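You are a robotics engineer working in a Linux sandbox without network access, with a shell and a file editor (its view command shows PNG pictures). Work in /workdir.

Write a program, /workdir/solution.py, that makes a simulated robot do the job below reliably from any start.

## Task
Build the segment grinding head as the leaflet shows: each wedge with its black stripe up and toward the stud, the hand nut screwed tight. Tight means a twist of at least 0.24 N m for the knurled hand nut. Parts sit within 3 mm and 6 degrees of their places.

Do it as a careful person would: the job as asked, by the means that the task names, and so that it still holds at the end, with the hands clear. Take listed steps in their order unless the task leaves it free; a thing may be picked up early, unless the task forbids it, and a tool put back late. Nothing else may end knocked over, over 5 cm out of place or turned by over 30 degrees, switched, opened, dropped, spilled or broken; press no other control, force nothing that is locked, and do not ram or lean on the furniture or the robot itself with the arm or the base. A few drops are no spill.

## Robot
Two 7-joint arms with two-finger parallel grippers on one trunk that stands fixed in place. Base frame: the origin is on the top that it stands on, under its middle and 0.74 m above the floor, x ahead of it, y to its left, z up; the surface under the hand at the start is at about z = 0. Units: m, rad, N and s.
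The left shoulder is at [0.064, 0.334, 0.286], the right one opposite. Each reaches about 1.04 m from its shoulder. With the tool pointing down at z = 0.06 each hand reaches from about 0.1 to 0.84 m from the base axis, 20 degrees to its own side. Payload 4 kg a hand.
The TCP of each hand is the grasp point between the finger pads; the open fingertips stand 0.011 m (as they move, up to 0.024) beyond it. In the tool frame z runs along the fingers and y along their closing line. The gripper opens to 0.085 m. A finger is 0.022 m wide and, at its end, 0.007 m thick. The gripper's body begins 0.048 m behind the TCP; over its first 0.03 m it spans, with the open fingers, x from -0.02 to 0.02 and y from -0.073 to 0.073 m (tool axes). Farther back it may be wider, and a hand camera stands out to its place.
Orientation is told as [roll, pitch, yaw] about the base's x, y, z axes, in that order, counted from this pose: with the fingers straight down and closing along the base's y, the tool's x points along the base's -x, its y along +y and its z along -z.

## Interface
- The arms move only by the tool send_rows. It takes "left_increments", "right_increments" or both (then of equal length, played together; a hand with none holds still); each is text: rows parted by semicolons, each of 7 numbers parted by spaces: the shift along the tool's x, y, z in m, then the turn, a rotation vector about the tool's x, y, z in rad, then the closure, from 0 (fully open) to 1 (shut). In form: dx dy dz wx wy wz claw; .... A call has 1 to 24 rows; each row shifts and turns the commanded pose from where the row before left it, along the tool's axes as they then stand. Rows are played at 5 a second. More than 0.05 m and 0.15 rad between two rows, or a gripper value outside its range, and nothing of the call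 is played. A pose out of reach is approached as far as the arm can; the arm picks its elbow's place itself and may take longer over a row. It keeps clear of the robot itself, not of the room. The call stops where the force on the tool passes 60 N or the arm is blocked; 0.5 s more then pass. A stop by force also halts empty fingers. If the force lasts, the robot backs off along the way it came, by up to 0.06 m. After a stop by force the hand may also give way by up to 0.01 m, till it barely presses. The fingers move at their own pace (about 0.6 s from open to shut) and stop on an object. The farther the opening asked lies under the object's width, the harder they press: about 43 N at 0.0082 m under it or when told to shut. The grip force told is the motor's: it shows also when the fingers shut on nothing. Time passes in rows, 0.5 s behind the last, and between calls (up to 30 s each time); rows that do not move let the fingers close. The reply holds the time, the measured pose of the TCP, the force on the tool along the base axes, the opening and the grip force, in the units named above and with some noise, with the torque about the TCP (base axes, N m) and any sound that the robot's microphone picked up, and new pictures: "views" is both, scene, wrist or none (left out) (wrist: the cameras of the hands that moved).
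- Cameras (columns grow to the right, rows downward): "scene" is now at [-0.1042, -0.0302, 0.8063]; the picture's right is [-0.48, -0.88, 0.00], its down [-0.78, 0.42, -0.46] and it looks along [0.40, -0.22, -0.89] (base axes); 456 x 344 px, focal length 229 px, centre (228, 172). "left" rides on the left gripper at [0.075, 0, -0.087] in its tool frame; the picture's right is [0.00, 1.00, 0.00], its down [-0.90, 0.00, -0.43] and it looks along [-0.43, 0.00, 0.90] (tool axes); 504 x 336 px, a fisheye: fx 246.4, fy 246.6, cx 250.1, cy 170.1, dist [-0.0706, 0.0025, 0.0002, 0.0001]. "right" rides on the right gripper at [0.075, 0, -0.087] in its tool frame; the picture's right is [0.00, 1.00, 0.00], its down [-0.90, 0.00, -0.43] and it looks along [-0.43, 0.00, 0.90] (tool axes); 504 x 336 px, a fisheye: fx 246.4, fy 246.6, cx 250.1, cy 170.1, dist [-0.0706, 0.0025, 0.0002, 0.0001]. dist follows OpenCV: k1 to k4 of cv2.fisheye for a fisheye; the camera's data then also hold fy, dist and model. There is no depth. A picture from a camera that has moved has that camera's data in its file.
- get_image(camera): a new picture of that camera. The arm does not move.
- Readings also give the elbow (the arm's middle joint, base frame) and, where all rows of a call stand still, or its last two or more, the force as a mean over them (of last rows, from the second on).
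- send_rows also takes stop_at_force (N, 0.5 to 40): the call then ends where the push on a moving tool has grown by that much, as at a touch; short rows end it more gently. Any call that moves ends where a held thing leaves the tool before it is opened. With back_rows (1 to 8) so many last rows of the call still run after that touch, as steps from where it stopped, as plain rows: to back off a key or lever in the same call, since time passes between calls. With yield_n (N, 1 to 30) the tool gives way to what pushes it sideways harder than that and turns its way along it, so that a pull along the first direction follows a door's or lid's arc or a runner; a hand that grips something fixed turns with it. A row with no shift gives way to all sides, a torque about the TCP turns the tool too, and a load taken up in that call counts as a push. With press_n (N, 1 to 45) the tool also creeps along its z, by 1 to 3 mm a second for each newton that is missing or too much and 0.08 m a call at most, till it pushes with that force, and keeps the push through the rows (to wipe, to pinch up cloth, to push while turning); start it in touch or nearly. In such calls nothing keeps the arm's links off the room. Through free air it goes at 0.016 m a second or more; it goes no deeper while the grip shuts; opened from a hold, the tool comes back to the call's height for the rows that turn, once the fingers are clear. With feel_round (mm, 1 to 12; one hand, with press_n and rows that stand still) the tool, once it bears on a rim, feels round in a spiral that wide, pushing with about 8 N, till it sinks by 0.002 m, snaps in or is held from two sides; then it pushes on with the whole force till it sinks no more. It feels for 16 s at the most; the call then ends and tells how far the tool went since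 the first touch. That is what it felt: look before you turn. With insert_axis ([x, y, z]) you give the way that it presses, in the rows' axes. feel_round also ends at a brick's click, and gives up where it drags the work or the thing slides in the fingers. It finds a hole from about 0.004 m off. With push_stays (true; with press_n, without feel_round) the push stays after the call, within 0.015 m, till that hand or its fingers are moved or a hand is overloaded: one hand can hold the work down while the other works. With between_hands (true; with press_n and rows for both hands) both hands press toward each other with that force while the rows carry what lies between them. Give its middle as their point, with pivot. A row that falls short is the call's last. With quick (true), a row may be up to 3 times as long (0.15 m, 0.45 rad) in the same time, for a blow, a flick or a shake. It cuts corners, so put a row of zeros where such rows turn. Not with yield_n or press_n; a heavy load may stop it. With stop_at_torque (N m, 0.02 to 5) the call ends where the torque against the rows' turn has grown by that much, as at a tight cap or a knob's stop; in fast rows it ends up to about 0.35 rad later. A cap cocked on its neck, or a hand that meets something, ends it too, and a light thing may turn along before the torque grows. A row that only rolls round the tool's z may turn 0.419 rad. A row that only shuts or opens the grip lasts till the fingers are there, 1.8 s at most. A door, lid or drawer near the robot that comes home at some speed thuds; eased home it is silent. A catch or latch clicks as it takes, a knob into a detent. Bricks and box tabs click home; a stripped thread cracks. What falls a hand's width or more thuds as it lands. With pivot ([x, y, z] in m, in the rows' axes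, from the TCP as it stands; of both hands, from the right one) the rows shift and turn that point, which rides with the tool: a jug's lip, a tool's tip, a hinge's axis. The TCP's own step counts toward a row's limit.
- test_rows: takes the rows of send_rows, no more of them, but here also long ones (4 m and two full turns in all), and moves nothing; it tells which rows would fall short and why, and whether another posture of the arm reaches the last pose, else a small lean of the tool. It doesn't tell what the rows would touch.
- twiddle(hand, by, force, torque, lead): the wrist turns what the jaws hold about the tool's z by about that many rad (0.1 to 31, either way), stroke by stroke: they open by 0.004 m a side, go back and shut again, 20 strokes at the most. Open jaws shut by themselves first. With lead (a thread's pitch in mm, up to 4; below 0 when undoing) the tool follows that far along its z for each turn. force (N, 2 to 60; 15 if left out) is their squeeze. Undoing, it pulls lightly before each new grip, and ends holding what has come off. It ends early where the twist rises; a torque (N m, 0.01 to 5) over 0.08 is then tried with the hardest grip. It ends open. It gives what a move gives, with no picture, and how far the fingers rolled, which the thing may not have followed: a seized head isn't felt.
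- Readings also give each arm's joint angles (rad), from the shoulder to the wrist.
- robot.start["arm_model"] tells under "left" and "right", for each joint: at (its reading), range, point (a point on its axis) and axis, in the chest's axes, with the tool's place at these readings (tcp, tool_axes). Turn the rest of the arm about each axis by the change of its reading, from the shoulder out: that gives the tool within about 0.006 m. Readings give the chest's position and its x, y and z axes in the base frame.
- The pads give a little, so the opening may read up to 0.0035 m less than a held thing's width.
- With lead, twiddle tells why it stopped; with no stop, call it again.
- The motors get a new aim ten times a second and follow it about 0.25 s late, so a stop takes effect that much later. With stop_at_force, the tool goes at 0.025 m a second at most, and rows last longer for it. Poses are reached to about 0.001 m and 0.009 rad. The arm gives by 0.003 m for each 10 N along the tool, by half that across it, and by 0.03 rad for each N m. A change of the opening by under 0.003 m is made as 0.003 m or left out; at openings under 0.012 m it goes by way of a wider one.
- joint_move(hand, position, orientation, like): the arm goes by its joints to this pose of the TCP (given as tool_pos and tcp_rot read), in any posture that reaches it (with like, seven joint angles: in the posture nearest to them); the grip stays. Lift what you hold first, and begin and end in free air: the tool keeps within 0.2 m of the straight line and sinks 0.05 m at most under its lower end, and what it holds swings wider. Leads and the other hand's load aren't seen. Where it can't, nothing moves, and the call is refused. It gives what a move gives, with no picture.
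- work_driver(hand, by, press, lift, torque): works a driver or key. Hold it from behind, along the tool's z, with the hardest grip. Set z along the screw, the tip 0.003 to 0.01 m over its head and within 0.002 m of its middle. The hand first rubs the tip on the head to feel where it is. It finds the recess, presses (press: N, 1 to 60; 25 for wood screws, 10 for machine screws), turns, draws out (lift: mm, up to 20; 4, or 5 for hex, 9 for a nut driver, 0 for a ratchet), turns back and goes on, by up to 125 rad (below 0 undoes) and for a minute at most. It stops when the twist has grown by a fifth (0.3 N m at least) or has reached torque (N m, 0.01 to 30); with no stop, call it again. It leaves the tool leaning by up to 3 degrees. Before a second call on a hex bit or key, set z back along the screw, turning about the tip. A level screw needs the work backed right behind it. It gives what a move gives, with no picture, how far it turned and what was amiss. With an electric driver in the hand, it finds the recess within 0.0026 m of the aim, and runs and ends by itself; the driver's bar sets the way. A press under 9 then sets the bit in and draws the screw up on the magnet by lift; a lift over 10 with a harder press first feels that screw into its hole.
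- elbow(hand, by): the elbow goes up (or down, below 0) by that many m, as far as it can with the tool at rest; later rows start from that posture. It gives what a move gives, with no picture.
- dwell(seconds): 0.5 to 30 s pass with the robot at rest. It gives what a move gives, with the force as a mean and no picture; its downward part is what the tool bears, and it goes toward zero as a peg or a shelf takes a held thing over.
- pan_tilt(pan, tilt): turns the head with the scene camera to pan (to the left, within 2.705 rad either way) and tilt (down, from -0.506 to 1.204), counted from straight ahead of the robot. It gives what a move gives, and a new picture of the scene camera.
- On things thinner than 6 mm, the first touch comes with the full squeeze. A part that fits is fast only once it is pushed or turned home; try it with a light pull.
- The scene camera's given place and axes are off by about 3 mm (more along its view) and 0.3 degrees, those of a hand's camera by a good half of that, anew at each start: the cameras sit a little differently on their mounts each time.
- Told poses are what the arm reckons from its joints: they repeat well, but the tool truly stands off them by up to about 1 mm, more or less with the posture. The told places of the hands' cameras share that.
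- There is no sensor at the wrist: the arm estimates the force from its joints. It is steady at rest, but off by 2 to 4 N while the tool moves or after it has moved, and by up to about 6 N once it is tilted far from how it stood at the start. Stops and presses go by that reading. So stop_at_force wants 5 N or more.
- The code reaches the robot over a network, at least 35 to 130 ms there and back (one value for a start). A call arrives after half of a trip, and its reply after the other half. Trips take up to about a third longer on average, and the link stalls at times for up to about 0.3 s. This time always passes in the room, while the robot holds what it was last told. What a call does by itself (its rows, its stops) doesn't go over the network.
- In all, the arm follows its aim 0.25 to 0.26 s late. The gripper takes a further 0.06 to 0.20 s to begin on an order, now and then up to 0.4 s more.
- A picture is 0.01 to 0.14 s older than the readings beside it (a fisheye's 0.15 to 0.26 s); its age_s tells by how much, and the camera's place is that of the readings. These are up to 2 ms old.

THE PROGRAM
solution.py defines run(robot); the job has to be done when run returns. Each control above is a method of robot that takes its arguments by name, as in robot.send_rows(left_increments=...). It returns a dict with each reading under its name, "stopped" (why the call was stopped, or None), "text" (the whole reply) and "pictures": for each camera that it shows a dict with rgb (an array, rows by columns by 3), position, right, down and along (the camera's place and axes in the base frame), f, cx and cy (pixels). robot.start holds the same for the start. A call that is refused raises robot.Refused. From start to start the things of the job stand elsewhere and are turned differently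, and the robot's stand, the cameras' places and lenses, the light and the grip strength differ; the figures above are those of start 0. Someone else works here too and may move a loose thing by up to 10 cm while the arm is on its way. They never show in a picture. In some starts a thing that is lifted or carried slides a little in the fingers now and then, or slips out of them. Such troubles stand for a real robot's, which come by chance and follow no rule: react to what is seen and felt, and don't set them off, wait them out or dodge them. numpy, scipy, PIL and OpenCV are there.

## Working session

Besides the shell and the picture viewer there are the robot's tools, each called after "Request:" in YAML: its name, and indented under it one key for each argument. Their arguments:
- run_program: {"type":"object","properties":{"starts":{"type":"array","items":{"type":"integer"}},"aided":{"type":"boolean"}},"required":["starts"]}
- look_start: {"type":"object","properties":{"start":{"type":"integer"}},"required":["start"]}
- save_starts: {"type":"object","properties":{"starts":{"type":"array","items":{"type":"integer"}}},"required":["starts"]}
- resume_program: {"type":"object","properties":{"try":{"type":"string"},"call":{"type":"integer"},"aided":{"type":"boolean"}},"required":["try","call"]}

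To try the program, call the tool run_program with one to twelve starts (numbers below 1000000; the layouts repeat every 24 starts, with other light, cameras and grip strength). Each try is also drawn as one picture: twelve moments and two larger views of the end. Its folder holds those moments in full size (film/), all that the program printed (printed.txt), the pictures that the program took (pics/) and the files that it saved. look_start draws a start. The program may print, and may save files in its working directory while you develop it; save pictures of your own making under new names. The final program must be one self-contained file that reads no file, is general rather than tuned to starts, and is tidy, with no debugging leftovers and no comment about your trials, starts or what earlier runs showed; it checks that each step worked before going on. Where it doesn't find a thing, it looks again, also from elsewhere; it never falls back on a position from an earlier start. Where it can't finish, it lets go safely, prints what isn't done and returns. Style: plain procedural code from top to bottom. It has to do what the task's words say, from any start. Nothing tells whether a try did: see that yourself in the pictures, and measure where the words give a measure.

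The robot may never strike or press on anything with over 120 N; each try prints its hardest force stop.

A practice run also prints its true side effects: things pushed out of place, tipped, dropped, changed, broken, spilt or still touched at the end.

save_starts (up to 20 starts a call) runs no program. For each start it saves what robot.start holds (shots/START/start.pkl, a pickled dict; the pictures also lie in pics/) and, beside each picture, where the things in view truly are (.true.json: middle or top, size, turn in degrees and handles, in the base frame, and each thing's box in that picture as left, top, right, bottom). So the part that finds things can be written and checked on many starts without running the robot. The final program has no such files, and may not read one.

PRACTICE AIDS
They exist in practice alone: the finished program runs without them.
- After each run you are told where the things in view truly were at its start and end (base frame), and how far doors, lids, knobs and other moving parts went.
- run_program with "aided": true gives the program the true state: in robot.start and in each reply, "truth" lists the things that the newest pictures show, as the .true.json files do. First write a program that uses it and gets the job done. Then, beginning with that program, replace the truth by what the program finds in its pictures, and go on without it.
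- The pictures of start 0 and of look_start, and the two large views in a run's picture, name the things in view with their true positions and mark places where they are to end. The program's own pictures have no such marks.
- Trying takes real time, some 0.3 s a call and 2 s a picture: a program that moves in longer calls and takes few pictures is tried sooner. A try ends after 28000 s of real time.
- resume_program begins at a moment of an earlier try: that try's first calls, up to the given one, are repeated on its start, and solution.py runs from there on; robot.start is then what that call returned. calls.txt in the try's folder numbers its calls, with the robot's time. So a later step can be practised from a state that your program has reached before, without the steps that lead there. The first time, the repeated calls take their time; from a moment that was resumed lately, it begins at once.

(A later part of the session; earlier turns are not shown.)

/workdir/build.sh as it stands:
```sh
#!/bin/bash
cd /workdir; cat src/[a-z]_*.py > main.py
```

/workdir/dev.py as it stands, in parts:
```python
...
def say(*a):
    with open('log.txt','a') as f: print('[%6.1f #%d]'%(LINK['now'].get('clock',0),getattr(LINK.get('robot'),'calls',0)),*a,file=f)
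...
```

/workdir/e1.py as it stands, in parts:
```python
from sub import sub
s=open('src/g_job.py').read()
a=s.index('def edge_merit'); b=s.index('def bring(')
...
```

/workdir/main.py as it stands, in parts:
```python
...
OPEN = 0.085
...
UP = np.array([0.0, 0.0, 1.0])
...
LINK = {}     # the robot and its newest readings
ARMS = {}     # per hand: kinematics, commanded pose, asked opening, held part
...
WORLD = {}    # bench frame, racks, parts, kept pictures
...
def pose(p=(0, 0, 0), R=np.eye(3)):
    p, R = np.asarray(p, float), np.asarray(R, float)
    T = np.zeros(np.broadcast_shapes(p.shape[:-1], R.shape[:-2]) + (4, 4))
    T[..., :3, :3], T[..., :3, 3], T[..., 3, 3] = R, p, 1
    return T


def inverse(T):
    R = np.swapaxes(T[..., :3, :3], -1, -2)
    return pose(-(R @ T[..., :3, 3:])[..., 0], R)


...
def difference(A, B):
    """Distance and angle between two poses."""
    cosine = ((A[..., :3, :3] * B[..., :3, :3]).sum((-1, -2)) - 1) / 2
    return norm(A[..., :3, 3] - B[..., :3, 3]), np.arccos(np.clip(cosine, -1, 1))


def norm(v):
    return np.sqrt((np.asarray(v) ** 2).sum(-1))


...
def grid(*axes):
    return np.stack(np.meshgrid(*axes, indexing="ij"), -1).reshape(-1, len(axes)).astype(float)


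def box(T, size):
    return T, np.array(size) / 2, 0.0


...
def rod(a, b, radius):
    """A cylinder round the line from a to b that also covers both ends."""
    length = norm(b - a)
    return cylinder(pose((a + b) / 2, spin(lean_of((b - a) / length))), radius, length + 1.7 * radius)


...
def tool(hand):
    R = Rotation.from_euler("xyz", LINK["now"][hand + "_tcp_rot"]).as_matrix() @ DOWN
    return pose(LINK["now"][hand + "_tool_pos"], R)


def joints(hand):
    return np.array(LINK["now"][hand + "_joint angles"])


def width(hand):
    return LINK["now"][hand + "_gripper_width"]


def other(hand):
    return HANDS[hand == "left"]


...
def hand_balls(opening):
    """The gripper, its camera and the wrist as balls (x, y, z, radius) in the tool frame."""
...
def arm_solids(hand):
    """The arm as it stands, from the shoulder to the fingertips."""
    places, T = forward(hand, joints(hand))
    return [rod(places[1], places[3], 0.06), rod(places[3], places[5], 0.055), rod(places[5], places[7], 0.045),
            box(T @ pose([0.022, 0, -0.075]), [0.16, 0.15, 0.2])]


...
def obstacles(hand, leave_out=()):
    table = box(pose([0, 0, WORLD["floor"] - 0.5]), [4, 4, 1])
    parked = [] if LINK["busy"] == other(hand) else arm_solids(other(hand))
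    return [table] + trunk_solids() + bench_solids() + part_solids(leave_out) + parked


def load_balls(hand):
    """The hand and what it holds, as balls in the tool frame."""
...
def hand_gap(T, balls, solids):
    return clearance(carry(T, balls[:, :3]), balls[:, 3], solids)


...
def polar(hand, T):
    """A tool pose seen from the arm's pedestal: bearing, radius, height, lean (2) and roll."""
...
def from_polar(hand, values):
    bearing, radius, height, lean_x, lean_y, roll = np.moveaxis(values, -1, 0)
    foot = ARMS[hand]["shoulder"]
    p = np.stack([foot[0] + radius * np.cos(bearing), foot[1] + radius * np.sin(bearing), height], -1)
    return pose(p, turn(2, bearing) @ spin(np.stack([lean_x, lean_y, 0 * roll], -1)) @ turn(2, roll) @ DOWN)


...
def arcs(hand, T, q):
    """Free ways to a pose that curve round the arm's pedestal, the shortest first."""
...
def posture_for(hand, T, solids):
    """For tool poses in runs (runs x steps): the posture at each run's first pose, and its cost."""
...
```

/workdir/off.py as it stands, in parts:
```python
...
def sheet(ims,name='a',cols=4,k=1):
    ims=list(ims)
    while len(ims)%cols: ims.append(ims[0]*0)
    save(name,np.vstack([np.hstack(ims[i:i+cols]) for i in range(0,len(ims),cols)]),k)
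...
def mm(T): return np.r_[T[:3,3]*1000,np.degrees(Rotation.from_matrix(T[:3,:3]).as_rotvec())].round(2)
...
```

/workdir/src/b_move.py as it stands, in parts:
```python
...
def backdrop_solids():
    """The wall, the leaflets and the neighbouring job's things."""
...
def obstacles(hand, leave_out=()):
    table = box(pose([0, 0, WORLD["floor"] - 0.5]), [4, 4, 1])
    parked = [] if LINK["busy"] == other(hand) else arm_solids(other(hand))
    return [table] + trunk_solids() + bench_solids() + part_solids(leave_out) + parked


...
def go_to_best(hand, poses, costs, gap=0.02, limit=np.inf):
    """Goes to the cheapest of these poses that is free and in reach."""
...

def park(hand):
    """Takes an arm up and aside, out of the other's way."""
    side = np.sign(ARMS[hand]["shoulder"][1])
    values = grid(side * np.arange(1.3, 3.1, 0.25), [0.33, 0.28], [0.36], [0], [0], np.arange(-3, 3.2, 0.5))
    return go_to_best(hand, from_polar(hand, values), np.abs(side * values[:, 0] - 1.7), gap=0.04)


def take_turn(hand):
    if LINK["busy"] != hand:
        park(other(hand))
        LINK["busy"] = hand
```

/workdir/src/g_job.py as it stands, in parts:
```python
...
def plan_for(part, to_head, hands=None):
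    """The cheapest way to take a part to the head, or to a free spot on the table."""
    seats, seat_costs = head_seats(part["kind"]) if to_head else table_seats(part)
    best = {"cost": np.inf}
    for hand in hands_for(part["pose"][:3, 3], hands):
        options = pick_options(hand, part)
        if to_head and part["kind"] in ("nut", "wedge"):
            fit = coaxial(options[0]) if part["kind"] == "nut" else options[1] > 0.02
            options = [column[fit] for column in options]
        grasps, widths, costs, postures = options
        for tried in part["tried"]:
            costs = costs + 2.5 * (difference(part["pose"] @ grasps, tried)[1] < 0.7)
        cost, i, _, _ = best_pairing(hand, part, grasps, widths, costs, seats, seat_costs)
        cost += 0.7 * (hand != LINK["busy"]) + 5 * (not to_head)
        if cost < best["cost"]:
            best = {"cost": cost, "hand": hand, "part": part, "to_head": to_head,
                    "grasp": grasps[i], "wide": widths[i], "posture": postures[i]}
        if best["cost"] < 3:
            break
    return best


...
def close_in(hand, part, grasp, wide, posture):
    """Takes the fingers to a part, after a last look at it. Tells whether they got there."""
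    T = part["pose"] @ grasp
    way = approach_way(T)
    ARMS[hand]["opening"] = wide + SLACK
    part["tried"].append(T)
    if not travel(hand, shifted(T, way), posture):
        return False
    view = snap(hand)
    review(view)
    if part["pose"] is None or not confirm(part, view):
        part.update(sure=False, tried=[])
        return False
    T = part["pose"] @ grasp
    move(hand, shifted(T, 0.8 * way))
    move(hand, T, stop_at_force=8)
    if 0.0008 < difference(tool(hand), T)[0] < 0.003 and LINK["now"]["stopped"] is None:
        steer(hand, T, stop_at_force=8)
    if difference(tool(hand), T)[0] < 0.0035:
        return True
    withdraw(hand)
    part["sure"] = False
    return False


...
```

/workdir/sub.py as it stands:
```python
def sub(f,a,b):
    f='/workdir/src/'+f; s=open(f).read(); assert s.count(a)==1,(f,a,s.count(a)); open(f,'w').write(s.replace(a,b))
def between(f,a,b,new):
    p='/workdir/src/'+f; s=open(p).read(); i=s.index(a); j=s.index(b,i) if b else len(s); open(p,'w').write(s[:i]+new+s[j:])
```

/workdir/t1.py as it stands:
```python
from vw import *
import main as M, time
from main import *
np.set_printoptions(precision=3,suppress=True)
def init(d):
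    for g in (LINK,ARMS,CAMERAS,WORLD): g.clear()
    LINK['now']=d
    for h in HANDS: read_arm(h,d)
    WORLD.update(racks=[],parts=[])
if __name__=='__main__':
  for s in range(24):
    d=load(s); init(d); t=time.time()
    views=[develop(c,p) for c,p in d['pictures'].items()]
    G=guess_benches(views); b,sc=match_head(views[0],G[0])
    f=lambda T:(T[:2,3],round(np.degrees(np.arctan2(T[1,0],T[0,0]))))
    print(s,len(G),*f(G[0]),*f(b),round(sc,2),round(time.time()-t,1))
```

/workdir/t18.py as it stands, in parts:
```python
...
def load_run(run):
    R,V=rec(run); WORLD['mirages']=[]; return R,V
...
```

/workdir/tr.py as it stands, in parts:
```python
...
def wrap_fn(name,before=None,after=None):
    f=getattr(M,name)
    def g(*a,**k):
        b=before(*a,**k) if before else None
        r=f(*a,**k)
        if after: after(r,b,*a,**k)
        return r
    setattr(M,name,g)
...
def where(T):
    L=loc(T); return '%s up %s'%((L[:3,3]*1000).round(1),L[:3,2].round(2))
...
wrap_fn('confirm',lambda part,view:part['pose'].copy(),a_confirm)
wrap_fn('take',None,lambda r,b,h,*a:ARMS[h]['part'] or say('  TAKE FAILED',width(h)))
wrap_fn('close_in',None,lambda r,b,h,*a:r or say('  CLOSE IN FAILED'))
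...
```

```bash
cd /workdir; cat t18.py | head -40; cat layouts.txt | head -40; d=$(ls -d runs/*29*/ | tail -1); echo $d; head -40 $d/log.txt | cut -c1-170
```

```text
"replays the examine calls and grip checks of recorded runs"
from off import *
NAMES=dict(pin='drive pin',sleeve='nylon sleeve',wedge='brass wedge',disc='clamp disc',segment='grinding segment',nut='hand nut')
def load_run(run):
    R,V=rec(run); WORLD['mirages']=[]; return R,V
def true_at(R,i,kind,p):
    ts=[t for T in R['truth'][max(0,i-3):i+1] for t in T or [] if NAMES[kind] in t['name']]
    return min(ts,key=lambda t:norm(t['centre']-p)) if ts else None
def examines(run):
    R,V=load_run(run); groups={}
    for k in R.get('kept',[]):
        if k['tag']=='identify': groups.setdefault(k['now']['clock'],[]).append(k)
    for c,g in groups.items():
        k=g[0]; WORLD.update(parts=k['parts'],bench=k['bench']); idx=sorted({x['view']['index'] for x in g}); views=[V[i] for i in idx]
        t=true_at(R,idx[-1]-2,k['kind'],k['T'][:3,3])
        if t is None or norm(V[idx[0]]['told'][:3,3]-k['T'][:3,3])>.33: continue
        T,s=identify(k['kind'],clues_for(k['kind'],views),k['T'][:3,3])
        print(run,c,k['kind'],'%.2f'%s,*(() if T is None else (((t['centre']-T[:3,3])*1000).round(1),'tilt',t['tilt'],round(np.degrees(np.arccos(T[2,2]))),'dyaw',round(np.degrees(wrap(np.radians(t['yaw']-yaw(T))))))))
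def grips(run,out):
    R,V=load_run(run)
    for k in R.get('kept',[]):
        if k['tag'] in('held','slid') and k['true']:
            v=V[k['view']['index']]; h=v['camera']; c=np.array(min(k['true'],key=lambda t:norm(t[0]-k['T0'][:3,3]))[0])
            if norm(c-k['T0'][:3,3])>.02: continue
            ARMS[h].update(part={'kind':k['kind']},grip=inverse(v['tool'])@k['T0'],wide=k['wide']); s=check_grip(h,v); T=v['tool']@ARMS[h]['grip']
            e0,e1=c-k['T0'][:3,3],c-T[:3,3]
            out.append((run,k['now']['clock'],k['kind'],k['wide'],s,e0*1000,e1*1000,np.degrees(difference(T,k['T0'])[1])))
if __name__=='__main__':
    runs=[r.split('/')[1] for p in sys.argv[2:] for r in sorted(glob.glob(f'runs/{p}*/rec.pkl'))]
    if sys.argv[1]=='e':
        for r in runs: examines(r)
    else:
        out=[]
        for r in runs: grips(r,out)
        good=bad=miss=0
        for run,c,kind,w,s,e0,e1,a in out:
            wrong=s and (norm(e1)>2.2 and norm(e1)>norm(e0)-.5 or a>3 and norm(e0)<2); missed=not s and norm(e0)>2.8
            good+=s and not wrong; bad+=wrong; miss+=missed
            if wrong or missed: print(run,c,kind,round(w*1000),'WRONG' if wrong else 'missed',e0.round(1),e1.round(1),round(a,1))
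        print(len(out),'checks; good',good,'wrong',bad,'missed',miss)
== 0 [0.4555, -0.0621, 0.3679] [0.0619, -0.6763, 0.3603] [-0.497, 1.094] [0.817, 0.627, 0.098, 0.782, -0.058, 1.737, 2.393] [-1.496, 0.079, 0.08, 1.606, -0.007, 1.457, -1.566]
   brass wedge (0.252,-0.768,0.020|-113,0) (0.154,-0.606,0.020|155,0) (0.153,-0.471,0.020|179,0) (0.174,-0.522,0.020|8,0) (0.355,-0.482,0.020|165,0) (0.242,-0.480,0.020|64,0) {(0.016, 0.03, 0.04)}
   clamp disc (0.443,0.004,0.013|-32,0) {(0.115, 0.115, 0.026)}
   drive pin (0.242,-0.604,0.029|177,0) (0.302,-0.607,0.029|177,0) {(0.01, 0.01, 0.045)}
   grinding segment (0.011,-0.172,0.043|40,0) (0.534,-0.137,0.043|90,0) (0.151,-0.375,0.043|122,0) (0.117,-0.267,0.043|5,0) (0.414,-0.451,0.043|137,0) (0.259,-0.255,0.043|-73,0) {(0.018, 0.05, 0.085)}
   nylon sleeve (0.372,-0.701,0.007|148,0) {(0.028, 0.028, 0.013)}
== 1 [0.4551, -0.0671, 0.3982] [0.1685, -0.6625, 0.3859] [-0.527, 0.939] [0.764, 0.665, -0.065, 0.614, 0.042, 1.862, 2.339] [-0.902, 0.079, 0.396, 1.527, -0.031, 1.541, -1.843]
   brass wedge (0.210,-0.400,0.020|161,0) (0.367,-0.739,0.020|1,0) (0.159,-0.601,0.020|-120,0) (0.498,-0.592,0.020|-148,0) (0.325,-0.751,0.020|-73,0) (0.178,-0.509,0.020|-34,0) {(0.016, 0.03, 0.04)}
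   clamp disc (0.223,-0.078,0.013|75,0) {(0.115, 0.115, 0.026)}
   drive pin (0.275,-0.652,0.029|180,0) (0.335,-0.652,0.029|180,0) {(0.01, 0.01, 0.045)}
   grinding segment (0.152,-0.310,0.043|-150,0) (0.471,-0.473,0.043|-103,0) (0.226,-0.317,0.043|-73,0) (0.486,-0.432,0.043|89,0) (0.439,-0.312,0.043|75,0) (0.297,-0.299,0.043|55,0) {(0.018, 0.05, 0.085)}
   nylon sleeve (0.431,-0.520,0.011|150,22) {(0.028, 0.028, 0.013)}
== 2 [0.4002, 0.4826, 0.3687] [0.4995, -0.3357, 0.2447] [0.574, 1.187] [0.106, 0.148, 0.637, 1.524, -0.089, 1.499, -2.609] [0.749, 0.585, 1.23, 1.641, -0.567, 1.325, -2.569]
   brass wedge (0.437,-0.109,0.020|21,0) (0.264,-0.139,0.020|-85,0) (0.271,0.067,0.020|122,0) (0.363,-0.149,0.020|141,0) (0.100,0.015,0.020|168,0) (0.125,-0.135,0.020|37,0) {(0.016, 0.03, 0.04)}
   clamp disc (0.347,0.520,0.013|14,0) {(0.115, 0.115, 0.026)}
   drive pin (0.175,-0.052,0.029|-180,0) (0.235,-0.052,0.029|-180,0) {(0.01, 0.01, 0.045)}
   grinding segment (0.044,0.130,0.043|128,0) (0.050,0.466,0.043|-19,0) (0.076,0.185,0.043|-71,0) (0.248,0.294,0.043|76,0) (0.125,0.278,0.043|-172,0) (0.377,0.237,0.043|3,0) {(0.018, 0.05, 0.085)}
   nylon sleeve (0.136,0.104,0.007|92,0) {(0.028, 0.028, 0.013)}
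== 3 [0.4588, -0.0303, 0.3656] [0.2062, -0.782, 0.3083] [-0.733, 0.995] [0.775, 0.562, 0.096, 0.902, -0.051, 1.679, 2.442] [-0.963, 0.415, 0.464, 1.358, -0.187, 1.407, -1.717]
   brass wedge (0.473,-0.756,0.020|63,0) (0.477,-0.473,0.020|-83,0) (0.135,-0.413,0.020|94,0) (0.306,-0.713,0.020|-81,0) (0.122,-0.665,0.020|146,0) (0.268,-0.802,0.020|-29,0) {(0.016, 0.03, 0.04)}
   clamp disc (0.426,-0.037,0.013|-101,0) {(0.115, 0.115, 0.026)}
   drive pin (0.253,-0.626,0.029|177,0) (0.313,-0.629,0.029|177,0) {(0.01, 0.01, 0.045)}
   grinding segment (0.238,-0.328,0.043|-47,0) (0.296,-0.225,0.049|0,0) (0.458,-0.154,0.043|83,0) (0.458,-0.306,0.043|-122,0) (0.156,-0.204,0.043|-145,0) (0.334,-0.293,0.043|61,0) {(0.018, 0.05, 0.085)}
   nylon sleeve (0.485,-0.393,0.007|-4,0) {(0.028, 0.028, 0.013)}
== 4 [0.4595, -0.0021, 0.383] [0.1707, -0.6622, 0.3463] [-0.536, 0.955] [0.62, 0.524, -0.148, 0.918, 0.075, 1.703, 2.402] [-0.974, 0.091, 0.312, 1.641, -0.028, 1.417, -1.855]
   brass wedge (0.178,-0.480,0.020|-144,0) (0.461,-0.631,0.020|5,0) (0.102,-0.602,0.020|112,0) (0.436,-0.714,0.020|4,0) (0.495,-0.536,0.020|-107,0) (0.471,-0.363,0.020|143,0) {(0.016, 0.03, 0.04)}
   clamp disc (0.459,-0.079,0.013|-178,0) {(0.115, 0.115, 0.026)}
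   drive pin (0.252,-0.618,0.029|176,0) (0.311,-0.623,0.029|176,0) {(0.01, 0.01, 0.045)}
   grinding segment (0.163,-0.354,0.043|-121,0) (0.190,-0.415,0.043|-87,0) (0.154,-0.187,0.043|150,0) (0.232,-0.123,0.043|-178,0) (0.376,-0.297,0.043|143,0) (0.263,-0.311,0.043|138,0) {(0.018, 0.05, 0.085)}
   nylon sleeve (0.377,-0.774,0.007|-41,0) {(0.028, 0.028, 0.013)}
== 5 [0.3608, 0.4998, 0.3672] [0.3694, 0.0688, 0.3305] [0.279, 1.121] [-0.157, 0.072, 0.394, 1.595, -0.028, 1.482, -2.585] [0.909, 0.471, 0.002, 1.164, -0.002, 1.506, 2.234]
   brass wedge (0.237,0.306,0.020|-49,0) (0.124,0.255,0.020|164,0) (0.461,0.076,0.020|70,0) (0.063,-0.083,0.020|-37,0) (0.279,-0.036,0.020|80,0) (0.009,-0.202,0.020|104,0) {(0.016, 0.03, 0.04)}
   clamp disc (0.637,0.241,0.013|-122,0) {(0.115, 0.115, 0.026)}
   drive pin (0.106,-0.044,0.029|135,0) (0.148,-0.086,0.029|135,0) {(0.01, 0.01, 0.045)}
   grinding segment (0.516,0.277,0.043|40,0) (0.586,0.366,0.043|148,0) (0.292,0.395,0.043|-97,0) (0.161,0.349,0.043|-122,0) (0.487,0.185,0.049|-45,0) (0.408,0.008,0.043|-31,0) {(0.018, 0.05, 0.085)}
   nylon sleeve (0.295,-0.112,0.025|-107,0) {(0.028, 0.028, 0.013)}
== 6 [0.3439, 0.3058, 0.3525] [0.377, 0.0104, 0.3382] [0.182, 1.155] [1.726, -0.438, 1.133, 1.801, 0.396, 1.538, 2.499] [0.827, 0.368, 0.016, 1.302, -0.007, 1.47, 2.325]
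   brass wedge (0.113,-0.216,0.020|-112,0) (0.357,-0.231,0.020|3,0) (0.114,0.026,0.020|37,0) (0.137,-0.310,0.020|-64,0) (0.374,0.106,0.020|-53,0) (0.394,0.177,0.020|29,0) {(0.016, 0.03, 0.04)}
   clamp disc (0.164,0.455,0.013|-160,0) {(0.115, 0.115, 0.026)}
   drive pin (0.204,-0.162,0.029|-175,0) (0.263,-0.157,0.029|-175,0) {(0.01, 0.01, 0.045)}
runs/019_start29/
[   0.0 #0]   travel failed right
[   0.0 #0]   travel failed right
[   0.0 #0]   travel failed right
[   0.0 #0]   PARK FAILED right
[  29.7 #18]   travel failed left
[  29.7 #18]   travel failed left
[  29.7 #18]   travel failed left
[  29.7 #18]   PARK FAILED left
[  39.6 #22]   jm right
[  49.8 #27]   jm right
[  57.3 #33] survey
[  57.3 #34]   jm right
[  60.4 #35]   jm right
[  72.3 #45]   travel failed right
[  72.3 #45]   travel failed right
[  72.3 #45]   travel failed right
[  72.3 #45]   travel failed right
[  72.3 #45]   travel failed right
[  77.7 #49]   travel failed right
[  77.7 #49]   travel failed right
[  77.7 #49]   travel failed right
[  77.7 #49]   travel failed right
[  77.7 #49]   travel failed right
[  77.7 #49]   travel failed right
[  77.7 #49]   travel failed right
[  87.0 #52]   jm right
[  90.3 #53]   jm right
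[ 116.9 #76]   jm left
[ 119.8 #78] stock {'segment': (0, 1), 'wedge': (0, 1), 'sleeve': (0, 1), 'pin': (0, 1)} ['left', 'right']
[ 167.4 #89]   jm left
[ 171.1 #91]   FORGET pin by examine [  20. -231.   28.]
[ 171.1 #91]   pins [('0.33', '[  20.6 -230.2   28.5] up [ 0. -0.  1.]', 'TRUE off [-1.  -0.1  0.5] tilt 0 (mine 0)')]
[ 171.1 #91] plan pin left head cost 0.7 [  20.6 -230.2   28.5] up [ 0. -0.  1.] w 10 tilt 0
[ 174.8 #95]   confirm 0.58 [-0.2  1.  -0. ] TRUE off [-0.8 -1.1  0.5] tilt 0 (mine 0)
[ 185.3 #103]   SLID [ 0.9  0.  -2.4] -2.29 TRUE off [-0.7 -2.1 -2.6] tilt 0 (mine 2)
[ 187.5 #107]   grip [0. 0. 0.] 0.0 TRUE off [-1.6 -1.3 -2.4] tilt 2 (mine 0)
[ 189.6 #110]   grip [0. 0. 0.] 0.0 TRUE off [-0.5 -1.6 -2.5] tilt 2 (mine 0)
[ 194.5 #114]   sink [ 0.09  0.12 17.38] -> [-0.95  0.51  2.28]
[ 196.5 #116] plan pin left head cost 0.6 [ -39.9 -230.9   28.5] up [ 0. -0.  1.] w 10 tilt 0
[ 200.0 #120]   confirm 0.57 [ 0.8  0.7 -0. ] TRUE off [-0.5 -1.   0.5] tilt 0 (mine 0)
```

```bash
cd /workdir; cat off.py; sed -n '/def find_head/,$p' src/d_shape.py | head -70; ls runs/019_start29 runs/019_start29/film | head -40
```

```text
"offline replay of recorded pictures"
import glob
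from t1 import *
def rec(run):
    f=glob.glob(f'/workdir/runs/{run}/rec.pkl')+glob.glob(f'/workdir/runs/{run}*/rec.pkl')
    R=pickle.load(open(f[0],'rb')); init(R['start']); V=[]
    for cam,raw,now in R['views']:
        LINK['now']=now; v=develop(cam,raw); v['raw']=raw['rgb']; v['now']=now; V.append(v)
    for c,m in R['mounts'].items(): CAMERAS[c]['mount']=m
    WORLD.update(bench=R['bench'],hands=R['hands'],floor=0,views=V[3:])
    return R,V
def truth(R,upto=None):
    T={}
    for t in R['truth'][:upto]:
        for th in (t or []): T[(th['name'],tuple(th['centre']))]=th
    return list(T.values())
def sheet(ims,name='a',cols=4,k=1):
    ims=list(ims)
    while len(ims)%cols: ims.append(ims[0]*0)
    save(name,np.vstack([np.hstack(ims[i:i+cols]) for i in range(0,len(ims),cols)]),k)
def yaw(T): return np.degrees(np.arctan2(T[1,0],T[0,0]))
def mm(T): return np.r_[T[:3,3]*1000,np.degrees(Rotation.from_matrix(T[:3,:3]).as_rotvec())].round(2)
def recal(R,V):
    "calibrate again with the present constants"
    for h in R['hands']:
        vs=[v for v in V[3:] if v['camera']==h and norm(project(v,R['bench'][:3,3]+.055*UP)-[250,115])<15][:4]
        bench=WORLD['bench']; spread=np.array([0.02,0.02,1e-5,1e-5,1e-5,0.1,6e-4,6e-4,8e-4,5e-4,5e-4,5e-4])
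        x,met=refine(vs,[shown_edges(v,HEAD_EDGES,bench,[]) for v in vs],lambda x,v:(nudged(bench,x),nudged(v['told'],x[6:])),12,lambda x:x/spread,[5,4,3,3,2,2,1.5])
        WORLD['bench'],CAMERAS[h]['mount']=nudged(bench,x),nudged(np.eye(4),x[6:])
def draw(v,solids=(),k=1):
    im=cv2.resize(v['raw'],None,fx=k,fy=k,interpolation=cv2.INTER_CUBIC)
    for T,half,r in solids:
        E=shape([drum(r,-half[2],half[2]) if r else block(2*half)],spacing=0.006) if half.max()<0.45 else None
        if E is None: continue
        for p in project(v,carry(T,E[:,:3])): cv2.circle(im,tuple(((p+.5)*k-.5).round().astype(int).tolist()),0,(0,255,0),-1)
    return im
def crop(v,c,fits=(),r=0.04,size=220,solids=()):
    p=project(v,np.array(c,float)); k=size/(2*r/norm(camera_pose(v)[:3,3]-c)*246)
    A=np.array([[k,0,size/2-k*p[0]],[0,k,size/2-k*p[1]]]); im=cv2.warpAffine(np.clip(v['rgb']*1.3,0,255).astype(np.uint8),A,(size,size),flags=cv2.INTER_CUBIC)
    for E,T,own in fits:
        sh=shown_edges(v,E,T,list(own)+list(solids))
        if len(sh):
            for q in project(v,carry(T,sh[:,:3])): cv2.circle(im,tuple((A@[*q,1]).round().clip(-999,999).astype(int).tolist()),1,(0,255,0),-1)
    return im
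def pf(kind,T): return (KINDS[kind]["edges"],T,solids_of(kind,T) if kind=="disc" else [])
def nearest(V,c,n): 
    vs=sorted([v for v in V if unhidden(v,np.array(c,float)[None],[])[0]],key=lambda v:norm(v['told'][:3,3]-c))[:n]
    return (vs*n)[:n]
def world(run):
    R,V=rec(run); recal(R,V); f=f'/workdir/view/stock_{run}.pkl'
    import os
    if os.path.exists(f): WORLD['parts']=pickle.load(open(f,'rb'))
    else: take_stock(V[3:]); pickle.dump(WORLD['parts'],open(f,'wb'))
    for h in HANDS: ARMS[h]['aim']=tool(h)
    return R,V
def parked(h):
    "pretend that the hand is parked"
    side=np.sign(ARMS[h]['shoulder'][1]); T=from_polar(h,np.array([side*(1.7 if abs(yaw(WORLD['bench']))<20 or h=='left' else 2.8),.33,.36,0,0,0])); q=backward(h,T,0.)
    LINK['now']=dict(LINK['now']); LINK['now'][h+'_joint angles']=q.tolist()
def find_head(views):
    """Finds the head, turning the scene camera if need be, and calibrates the hands that can reach it."""
    for pan in (None, -0.7, 0.0, 0.7):
        if pan is not None:
            LINK["now"] = LINK["robot"].pan_tilt(pan=pan, tilt=1.0)
            views = [snap("scene")] + views
        matches = [match_head(views[0], bench) for bench in guess_benches(views)[:3]]
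        for bench, score in sorted(matches, key=lambda match: -match[1]):
            if score > 0.25:
                WORLD["bench"] = bench
                hands = [hand for hand in HANDS if norm(bench[:2, 3] - ARMS[hand]["shoulder"][:2]) < 0.65]
                WORLD["hands"] = [hand for hand in hands if calibrate(hand)]
                if WORLD["hands"]:
                    return True
    return False
runs/019_start29:
calls.txt
film
film.png
log.txt
pics
printed.txt
rec.pkl
solution.py

runs/019_start29/film:
00_0s.png
01_26s.png
02_43s.png
03_71s.png
04_100s.png
05_150s.png
06_180s.png
07_225s.png
08_284s.png
09_360s.png
10_422s.png
11_525s.png
```

Request:
look_start:
  start: 29

```text
clock: 0.0
left_tool_pos: [0.4646, 0.5002, 0.3107]
left_tcp_rot: [0.002, 0.0, 0.002]
left_ft_force: [0.0, 0.0, 0.0]
left_moment: [0.0, 0.0, 0.0]
left_gripper_width: 0.0853
left_gripper_force: 0.0
left_joint angles: [0.058, 0.349, 0.658, 1.48, -0.215, 1.384, -2.532]
left_elbow: [0.208, 0.328, 0.68]
right_tool_pos: [0.3759, 0.0183, 0.3779]
right_tcp_rot: [0.0, 0.0, 0.0]
right_ft_force: [0.0, 0.0, 0.0]
right_moment: [0.0, 0.0, 0.0]
right_gripper_width: 0.0853
right_gripper_force: 0.1
right_joint angles: [0.838, 0.38, 0.01, 1.155, -0.003, 1.606, 2.313]
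right_elbow: [0.168, -0.218, 0.677]
chest position: [0.0001, 0.0, 0.2858]
chest axes: [[1.0, 0.0, 0.0], [0.0, 1.0, 0.0], [0.0, 0.0, 1.0]]
head pan, tilt: [0.124, 1.114]
pictures: runs/020_start29/pics/000_scene.png, runs/020_start29/pics/000_right.png, runs/020_start29/pics/000_left.png
```

View /workdir/runs/019_start29/film.png

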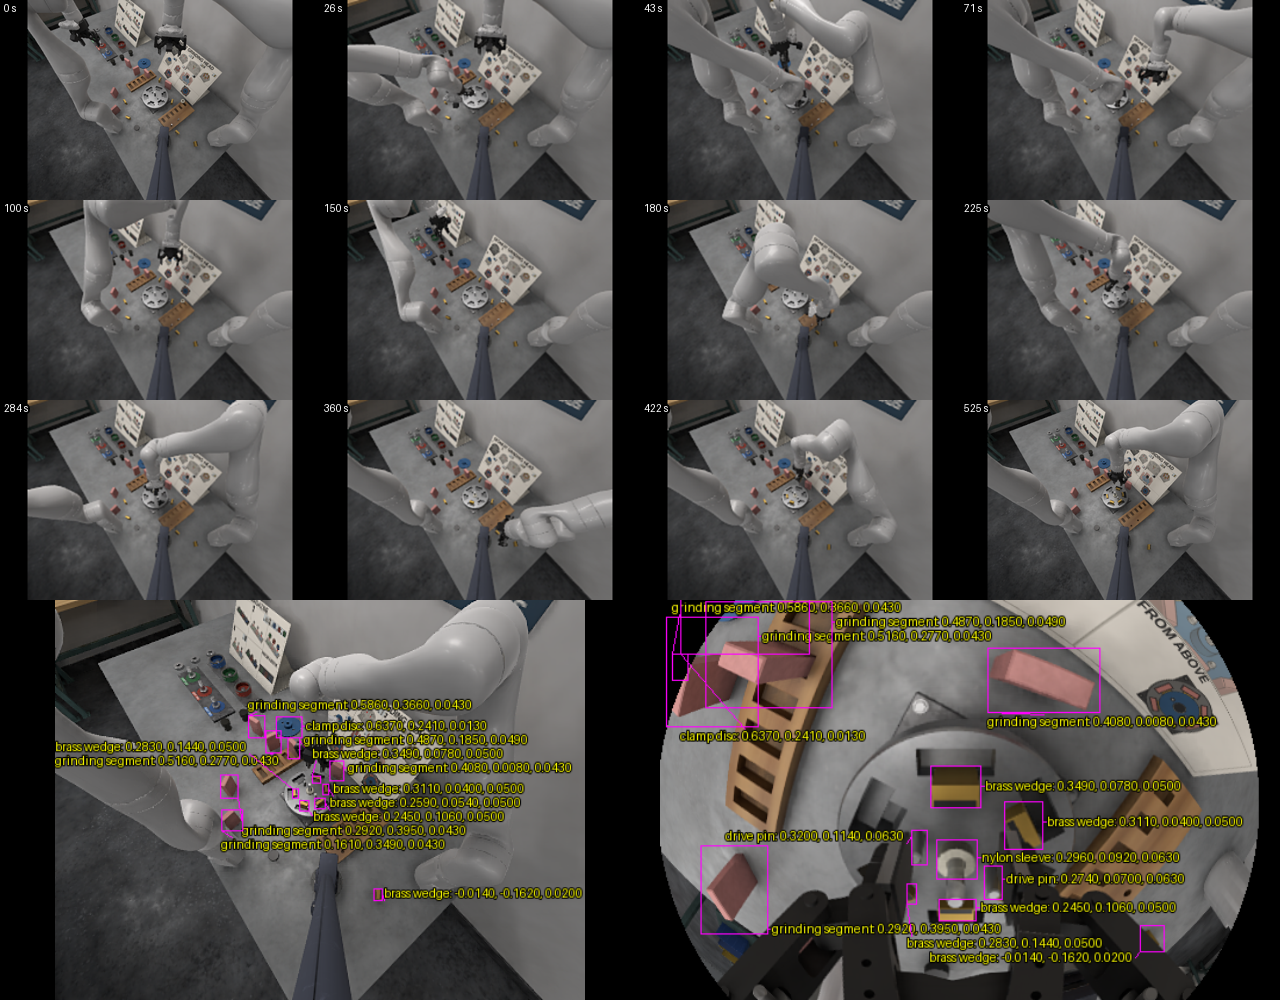

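```bash
cd /workdir; cat > t23.py <<'E'
"parking at the start of a recorded run"
from t18 import *
R,V=load_run(sys.argv[1]); LINK['now']=R['start']; WORLD.update(parts=[],floor=.1)
print(mm(WORLD['bench']))
for h in HANDS:
    ARMS[h]['aim']=tool(h); LINK['busy']=other(h); S=obstacles(h); print(h,polar(h,tool(h)),joints(h),ARMS[h]['limits'][0])
    for b in np.arange(-3.1,3.2,.3):
        T=from_polar(h,grid([b],[.33],[.36],[0],[0],np.arange(-3,3.2,.5))); g=hand_gap(T,load_balls(h),S); q,c=posture_for(h,T[:,None],S)
        c=np.where(g>.04,c,np.inf); i=c.argmin()
        print('%.1f gap %.3f cost %.1f'%(b,g.max(),c[i]),np.isfinite(c[i]) and len(list(arcs(h,T[i],q[i]))),q[i])
E
python3 t23.py 019_start29
```

```text
[296.97  91.68  -0.    -0.    -0.   -44.92]
left [ 0.398  0.439  0.311  0.002 -0.001 -0.396] [ 0.058  0.349  0.658  1.48  -0.215  1.384 -2.532] [-3.054  3.054]
-3.1 gap 0.050 cost 0.3 0 [ 1.34  -0.189 -1.499  1.673 -0.189  1.484  0.137]
-2.8 gap 0.050 cost 0.0 0 [ 2.796  0.042  0.     1.646  0.     1.454 -0.138]
-2.5 gap 0.050 cost 0.0 0 [ 2.496  0.042  0.     1.646  0.     1.454 -0.138]
-2.2 gap -0.003 cost inf False [ 2.196  0.042  0.     1.646  0.     1.454 -0.138]
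-1.9 gap -0.049 cost inf False [ 1.896  0.042  0.     1.646  0.     1.454 -0.138]
-1.6 gap 0.028 cost inf False [ 1.596  0.042  0.     1.646  0.     1.454 -0.138]
-1.3 gap 0.050 cost 0.0 22 [ 1.296  0.042  0.     1.646  0.     1.454 -0.138]
-1.0 gap 0.050 cost 0.0 22 [ 0.996  0.042  0.     1.646  0.     1.454 -0.138]
-0.7 gap 0.050 cost 0.0 22 [ 0.696  0.042  0.     1.646  0.     1.454 -0.138]
-0.4 gap 0.050 cost 0.0 22 [ 0.396  0.042  0.     1.646  0.     1.454 -0.138]
-0.1 gap 0.050 cost 0.0 22 [ 0.096  0.042  0.     1.646  0.     1.454 -0.138]
0.2 gap 0.050 cost 0.0 22 [-0.204  0.042  0.     1.646  0.     1.454 -0.138]
0.5 gap 0.050 cost 0.0 22 [-0.504  0.042  0.     1.646  0.     1.454 -0.138]
0.8 gap 0.050 cost 0.0 22 [-0.804  0.042  0.     1.646  0.     1.454 -0.138]
1.1 gap 0.050 cost 0.0 22 [-1.104  0.042  0.     1.646  0.     1.454 -0.138]
1.4 gap 0.050 cost 0.0 22 [-1.404  0.042  0.     1.646  0.     1.454 -0.138]
1.7 gap 0.050 cost 0.0 22 [-1.704  0.042  0.     1.646  0.     1.454 -0.138]
2.0 gap 0.050 cost 0.0 22 [-2.004  0.042  0.     1.646  0.     1.454 -0.138]
2.3 gap 0.050 cost 0.0 22 [-2.304  0.042  0.     1.646  0.     1.454 -0.138]
2.6 gap 0.050 cost 0.0 22 [-2.604  0.042  0.     1.646  0.     1.454 -0.138]
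2.9 gap 0.050 cost 0.0 22 [-2.904  0.042  0.     1.646  0.     1.454 -0.138]
3.2 gap 0.050 cost 0.3 0 [ 1.324 -0.189 -1.499  1.673 -0.189  1.484  0.137]
right [ 0.834  0.47   0.378  0.     0.    -0.834] [ 0.838  0.38   0.01   1.155 -0.003  1.606  2.313] [-3.054  3.054]
-3.1 gap 0.050 cost 0.3 0 [ 2.077  0.206 -1.312  1.617  0.2    1.473 -0.079]
-2.8 gap 0.050 cost 0.0 0 [-2.804  0.042 -0.     1.646 -0.     1.454  0.146]
-2.5 gap 0.050 cost 0.0 0 [-2.504  0.042 -0.     1.646 -0.     1.454  0.146]
-2.2 gap 0.050 cost 0.0 0 [-2.204  0.042 -0.     1.646 -0.     1.454  0.146]
-1.9 gap 0.050 cost 0.0 0 [-1.904  0.042 -0.     1.646 -0.     1.454 -2.638]
-1.6 gap -0.025 cost inf False [-1.604  0.042 -0.     1.646 -0.     1.454  0.146]
-1.3 gap -0.085 cost inf False [-1.304  0.042 -0.     1.646 -0.     1.454  0.146]
-1.0 gap -0.122 cost inf False [-1.004  0.042 -0.     1.646 -0.     1.454  0.146]
-0.7 gap -0.125 cost inf False [-0.704  0.042 -0.     1.646 -0.     1.454  0.146]
-0.4 gap -0.102 cost inf False [-0.404  0.042 -0.     1.646 -0.     1.454  0.146]
-0.1 gap -0.055 cost inf False [-0.104  0.042 -0.     1.646 -0.     1.454  0.146]
0.2 gap 0.020 cost inf False [ 0.196  0.042 -0.     1.646 -0.     1.454  0.146]
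0.5 gap 0.050 cost 0.0 20 [ 0.496  0.042 -0.     1.646 -0.     1.454  0.146]
0.8 gap 0.050 cost 0.0 20 [ 0.796  0.042 -0.     1.646 -0.     1.454  0.146]
1.1 gap 0.050 cost 0.0 20 [ 1.096  0.042 -0.     1.646 -0.     1.454  0.146]
1.4 gap 0.050 cost 0.0 20 [ 1.396  0.042 -0.     1.646 -0.     1.454  0.146]
1.7 gap -0.002 cost inf False [ 1.696  0.042 -0.     1.646 -0.     1.454  0.146]
2.0 gap -0.037 cost inf False [ 1.996  0.042 -0.     1.646 -0.     1.454  0.146]
2.3 gap 0.026 cost inf False [ 2.296  0.042 -0.     1.646 -0.     1.454  0.146]
2.6 gap 0.050 cost 0.0 0 [ 2.596  0.042 -0.     1.646 -0.     1.454  0.146]
2.9 gap 0.050 cost 0.0 0 [ 2.896  0.042 -0.     1.646 -0.     1.454  0.146]
3.2 gap 0.050 cost 0.3 0 [ 2.094  0.206 -1.312  1.617  0.2    1.473 -0.079]
```

```bash
cd /workdir; grep -av "grip \[\|sink" runs/019_start29/log.txt | sed -n '41,200p' | cut -c1-140 | awk '{k=$0; sub(/^\[[^]]*\]/,"",k)} k!=p{print} {p=k}' | head -90
```

```text
[ 248.5 #153]   jm right
[ 265.2 #163]   FORGET sleeve by examine [ 142. -145.   24.]
[ 265.2 #163]   identify sleeve 3 0.69 [ 141.8 -146.2   24.4] up [-0. -0.  1.] TRUE off [ 0.9 -0.   0.6] tilt 0 (mine 0)
[ 265.2 #163] plan sleeve right head cost 1.7 [ 141.8 -146.2   24.4] up [-0. -0.  1.] w 28 tilt 0
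[ 267.3 #166]   jm right
[ 270.8 #168]   confirm 0.72 [0.1 0.3 0. ] TRUE off [ 0.8 -0.3  0.6] tilt 0 (mine 0)
[ 311.3 #205]   FORGET wedge by examine [ -41. -286.   22.]
[ 311.3 #205]   identify wedge 3 0.45 [ -41.7 -289.1   20. ] up [0. 0. 1.] TRUE off [-0.3  0.6  0. ] tilt 0 (mine 0)
[ 311.3 #205] plan wedge left head cost 2.3 [   3.9 -411.    20. ] up [-0.  0.  1.] w 30 tilt 0
[ 311.3 #205]   travel failed right
[ 311.3 #206]   test: right hand would fall short: row 13, 14, 15, 16 (row 13: joint 6 at its end (1 is at the shoulder); short by 0
[ 311.3 #206]   travel failed right
[ 311.3 #206]   PARK FAILED right
[ 311.3 #207]   test: left hand would fall short: row 24 (row 24: the arm would meet the other arm; short by 0.083 m and 0.349 rad; 
[ 311.3 #208]   test: left hand would fall short: row 24 (row 24: the arm would meet the other arm; short by 0.082 m and 0.332 rad; 
[ 311.3 #209]   test: left hand would fall short: row 24 (row 24: the arm would meet the other arm; short by 0.074 m and 0.314 rad; 
[ 311.3 #210]   jm left
[ 323.8 #211] REFUSED joint_move it found no way there; nothing moved
[ 323.8 #211]   travel failed left
[ 323.8 #211]   CLOSE IN FAILED
[ 323.8 #211] plan wedge left head cost 3.6 [-237.8   -6.    20. ] up [-0. -0.  1.] w 30 tilt 30
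[ 329.2 #215]   confirm 0.84 [-0.9 -0.2  0. ] TRUE off [ 0.5 -0.1 -0. ] tilt 0 (mine 0)
[ 350.0 #232] plan wedge right TABLE cost 12.9 [   3.9 -411.    20. ] up [-0.  0.  1.] w 14 tilt 45
[ 355.0 #235]   jm left
[ 364.4 #240]   confirm 0.77 [-0.6 -0.  -0. ] TRUE off [0.1 0.1 0. ] tilt 0 (mine 0)
[ 371.9 #245]   set down
[ 374.1 #249]   SLID [-0.1 -0.   0.2] 4.81 TRUE off [ 0.4 -0.3  0.3] tilt 1 (mine 5)
[ 384.3 #260] plan wedge right head cost 1.2 [  77.3 -102.6   20. ] up [-0.  0.  1.] w 30 tilt 0
[ 384.3 #260]   travel failed right
[ 384.3 #260]   CLOSE IN FAILED
[ 384.3 #260] plan wedge right head cost 1.4 [  77.3 -102.6   20. ] up [-0.  0.  1.] w 30 tilt 0
[ 395.1 #265]   confirm 0.73 [-0.2 -0.4  0. ] TRUE off [-0. -0. -0.] tilt 0 (mine 0)
[ 415.6 #283] plan wedge right head cost 1.1 [127.  105.5  20. ] up [-0.  0.  1.] w 30 tilt 0
[ 418.4 #287]   confirm 0.72 [-0.4 -1.2  0. ] TRUE off [0.1 0.4 0. ] tilt 0 (mine 0)
[ 441.4 #305] plan wedge right head cost 1.1 [-194.9  109.5   20. ] up [ 0. -0.  1.] w 30 tilt 0
[ 446.1 #309]   confirm 0.82 [ 0.3 -0.9 -0. ] TRUE off [0.4 0.1 0. ] tilt 0 (mine 0)
[ 467.2 #326] plan wedge right head cost 2.2 [ -41.7 -289.1   20. ] up [0. 0. 1.] w 30 tilt 0
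[ 470.5 #330]   confirm 0.81 [-0.3  0.2  0. ] TRUE off [-0.   0.4  0. ] tilt 0 (mine 0)
[ 493.1 #348] plan wedge left head cost 2.4 [ -42.1 -400.1   20. ] up [ 0. -0.  1.] w 30 tilt 0
[ 493.1 #348]   travel failed right
[ 493.1 #348]   PARK FAILED right
[ 493.1 #348]   travel failed left
[ 493.1 #348]   CLOSE IN FAILED
[ 493.1 #348] plan wedge left TABLE cost 6.6 [ -42.1 -400.1   20. ] up [ 0. -0.  1.] w 30 tilt 0
[ 493.1 #348]   travel failed left
[ 493.1 #348]   CLOSE IN FAILED
[ 493.1 #348] plan wedge left TABLE cost 9.0 [ -42.1 -400.1   20. ] up [ 0. -0.  1.] w 30 tilt 0
[ 493.1 #348]   travel failed left
[ 493.1 #348]   CLOSE IN FAILED
[ 493.1 #348] plan wedge left TABLE cost 9.1 [ -42.1 -400.1   20. ] up [ 0. -0.  1.] w 30 tilt 0
[ 493.1 #348]   travel failed left
[ 493.1 #348]   CLOSE IN FAILED
[ 493.1 #348] plan wedge left TABLE cost 10.1 [ -42.1 -400.1   20. ] up [ 0. -0.  1.] w 14 tilt 3
[ 493.1 #348]   travel failed left
[ 493.1 #348]   CLOSE IN FAILED
[ 493.1 #348] plan wedge left TABLE cost 10.2 [ -42.1 -400.1   20. ] up [ 0. -0.  1.] w 14 tilt 3
[ 493.1 #348]   travel failed left
[ 493.1 #348]   CLOSE IN FAILED
[ 493.1 #348] plan wedge left TABLE cost 11.5 [ -42.1 -400.1   20. ] up [ 0. -0.  1.] w 30 tilt 0
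[ 493.1 #348]   travel failed left
[ 493.1 #348]   CLOSE IN FAILED
[ 493.1 #348] plan wedge left TABLE cost 11.6 [ -42.1 -400.1   20. ] up [ 0. -0.  1.] w 30 tilt 0
[ 493.1 #348]   travel failed left
[ 493.1 #348]   CLOSE IN FAILED
[ 493.1 #348] plan wedge left TABLE cost 12.3 [ -42.1 -400.1   20. ] up [ 0. -0.  1.] w 14 tilt 45
[ 493.1 #348]   travel failed left
[ 493.1 #348]   CLOSE IN FAILED
[ 493.1 #348] plan wedge left TABLE cost 12.4 [ -42.1 -400.1   20. ] up [ 0. -0.  1.] w 14 tilt 45
[ 493.1 #348]   travel failed left
[ 493.1 #348]   CLOSE IN FAILED
[ 493.1 #348] plan wedge left TABLE cost 12.6 [ -42.1 -400.1   20. ] up [ 0. -0.  1.] w 14 tilt 45
[ 493.1 #348]   travel failed left
[ 493.1 #348]   CLOSE IN FAILED
[ 493.1 #348] plan wedge left TABLE cost 12.6 [ -42.1 -400.1   20. ] up [ 0. -0.  1.] w 14 tilt 3
[ 493.1 #348]   travel failed left
[ 493.1 #348]   CLOSE IN FAILED
[ 493.1 #348] plan wedge left TABLE cost 12.6 [ -42.1 -400.1   20. ] up [ 0. -0.  1.] w 14 tilt 45
[ 493.1 #348]   travel failed left
[ 493.1 #348]   CLOSE IN FAILED
[ 493.1 #348] plan wedge left TABLE cost 12.7 [ -42.1 -400.1   20. ] up [ 0. -0.  1.] w 14 tilt 3
[ 493.1 #348]   travel failed left
[ 493.1 #348]   CLOSE IN FAILED
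[ 493.1 #348] plan wedge left TABLE cost 14.0 [ -42.1 -400.1   20. ] up [ 0. -0.  1.] w 30 tilt 0
[ 493.1 #348]   travel failed left
[ 493.1 #348]   CLOSE IN FAILED
[ 493.1 #348] plan wedge left TABLE cost 14.1 [ -42.1 -400.1   20. ] up [ 0. -0.  1.] w 30 tilt 0
[ 493.1 #348]   travel failed left
[ 493.1 #348]   CLOSE IN FAILED
[ 493.1 #348] plan wedge left TABLE cost 14.8 [ -42.1 -400.1   20. ] up [ 0. -0.  1.] w 14 tilt 45
[ 493.1 #348]   travel failed left
```

```bash
cd /workdir; cat > e_.py <<'E'
from sub import *
between('src/b_move.py','def park(hand):','def take_turn','''def park(hand):
    """Takes an arm up and swings it outward from the head, as far as the room allows."""
    bearings = np.linspace(polar(hand, WORLD["bench"])[0], 1.7 * np.sign(ARMS[hand]["shoulder"][1]), 10)
    poses = from_polar(hand, grid(bearings, [0.3, 0.24], [0.45], [0], [0], np.arange(-3, 3.2, 0.5))).reshape(10, -1, 4, 4)
    free = np.logical_and.accumulate(hand_gap(poses, hand_balls(OPEN), backdrop_solids()).max(1) > 0.04)
    return any(go_to_best(hand, some, -3 * norm(some[:, :2, 3] - ARMS[hand]["shoulder"][:2]), gap=0.04) for some in poses[free][::-1])


''')
sub('src/b_move.py','''    table = box(pose([0, 0, WORLD["floor"] - 0.5]), [4, 4, 1])
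    parked = [] if LINK["busy"] == other(hand) else arm_solids(other(hand))
''','''    """What a hand has to keep off. If the other one is still at work, it is counted as parked, with its upper arm upright."""
    table, shoulder = box(pose([0, 0, WORLD["floor"] - 0.5]), [4, 4, 1]), ARMS[other(hand)]["shoulder"]
    parked = [rod(shoulder, shoulder + 0.42 * UP, 0.08)] if LINK["busy"] == other(hand) else arm_solids(other(hand))
''')
sub('src/g_job.py','''        for tried in part["tried"]:
            costs = costs + 2.5 * (difference(part["pose"] @ grasps, tried)[1] < 0.7)
''','''        for tried in [T for by, T in part["tried"] if by == hand]:
            costs = costs + 0.5 + 2 * (difference(part["pose"] @ grasps, tried)[1] < 0.7)
''')
sub('src/g_job.py','part["tried"].append(T)','part["tried"].append((hand, T))')
E
cat sub.py; python3 e_.py; ./build.sh; grep -n "TAKE FAILED" -B3 -A6 runs/019_start26/log.txt | cut -c1-150
```

```text
def sub(f,a,b):
    f='/workdir/src/'+f; s=open(f).read(); assert s.count(a)==1,(f,a,s.count(a)); open(f,'w').write(s.replace(a,b))
def between(f,a,b,new):
    p='/workdir/src/'+f; s=open(p).read(); i=s.index(a); j=s.index(b,i) if b else len(s); open(p,'w').write(s[:i]+new+s[j:])
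22-[ 206.3 #145]   sink [ 0.14 -0.28 17.23] -> [ 0.41 -0.35  1.63]
23-[ 222.8 #156] plan sleeve right head cost 2.4 [-109.6  -70.7    6.5] up [-0.  0.  1.] w 28 tilt 0
24-[ 236.1 #163]   confirm 0.63 [ 0.2 -0.1 -0. ] TRUE off [-0.1 -0.3  0.5] tilt 0 (mine 0)
25:[ 244.3 #168]   TAKE FAILED 0.0367
26-[ 257.2 #179]   jm right
27-[ 259.2 #181]   FORGET sleeve by examine [-109.  -71.    7.]
28-[ 259.2 #181]   identify sleeve 3 0.00
29-[ 271.4 #193]   identify sleeve 3 0.71 [-120.   -13.8    6.5] up [-0.  0.  1.] TRUE off [-0.5 -0.4  0.5] tilt 0 (mine 0)
30-[ 271.4 #193] plan sleeve right head cost 1.8 [-120.   -13.8    6.5] up [-0.  0.  1.] w 28 tilt 0
31-[ 279.6 #198]   confirm 0.72 [0.3 0.1 0. ] TRUE off [-0.9 -0.4  0.5] tilt 0 (mine 0)Traceback (most recent call last):
  File "/workdir/e_.py", line 2, in <module>
    between('src/b_move.py','def park(hand):','def take_turn','''def park(hand):
    ~~~~~~~^^^^^^^^^^^^^^^^^^^^^^^^^^^^^^^^^^^^^^^^^^^^^^^^^^^^^^^^^^^^^^^^^^^^^
        """Takes an arm up and swings it outward from the head, as far as the room allows."""
        ^^^^^^^^^^^^^^^^^^^^^^^^^^^^^^^^^^^^^^^^^^^^^^^^^^^^^^^^^^^^^^^^^^^^^^^^^^^^^^^^^^^^^
    ...<5 lines>...
    
    
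    ''')
    ^^^^
  File "/workdir/sub.py", line 4, in between
    p='/workdir/src/'+f; s=open(p).read(); i=s.index(a); j=s.index(b,i) if b else len(s); open(p,'w').write(s[:i]+new+s[j:])
                           ~~~~^^^
FileNotFoundError: [Errno 2] No such file or directory: '/workdir/src/src/b_move.py'
```

```bash
cd /workdir; sed -i "s#'src/#'#" e_.py; python3 e_.py; ./build.sh; sed -n 160,172p runs/019_start26/calls.txt | cut -c1-330; cat > t24.py <<'E'
from t18 import *
R,V=load_run('019_start26')
k=[k for k in R['kept'] if k['tag']=='pick' and abs(k['now']['clock']-236.1)<.2][0]
h=k['view']['camera']; T=k['view']['tool']; print(h,mm(inverse(k['bench'])@T),(inverse(k['bench'])@T)[:3,:3], k['now'][h+'_gripper_width'])
v=V[k['view']['index']]; sheet([v['raw']],k=2,cols=1)
E
python3 t24.py
```

```text
160 233.8 s send_rows
161 235.3 s send_rows
162 236.1 s send_rows
163 236.2 s get_image
164 237.8 s send_rows
165 240.6 s send_rows
166 241.8 s send_rows
167 243.0 s send_rows
168 244.3 s send_rows
169 244.5 s test_rows
170 249.4 s send_rows
171 250.2 s send_rows
172 250.3 s get_image
right [-110.54  -70.64  100.9   -36.97  176.08    0.3 ] [[-0.916 -0.402  0.001]
 [-0.402  0.916  0.004]
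 [-0.002  0.003 -1.   ]] 0.0371
```

```bash
cd /workdir; python3 - <<'E'
s=open('tr.py').read()
s=s.replace("""wrap_fn('take',None,lambda r,b,h,*a:ARMS[h]['part'] or say('  TAKE FAILED',width(h)))""","""SHUT=[0]
wrap_fn('set_opening',None,lambda r,b,h,o:o or SHUT.__setitem__(0,width(h)))
wrap_fn('take',None,lambda r,b,h,*a:ARMS[h]['part'] or say('  TAKE FAILED',SHUT[0],width(h)))""")
open('tr.py','w').write(s)
E
python3 -c "import tr"
```

```text
(no output)
```

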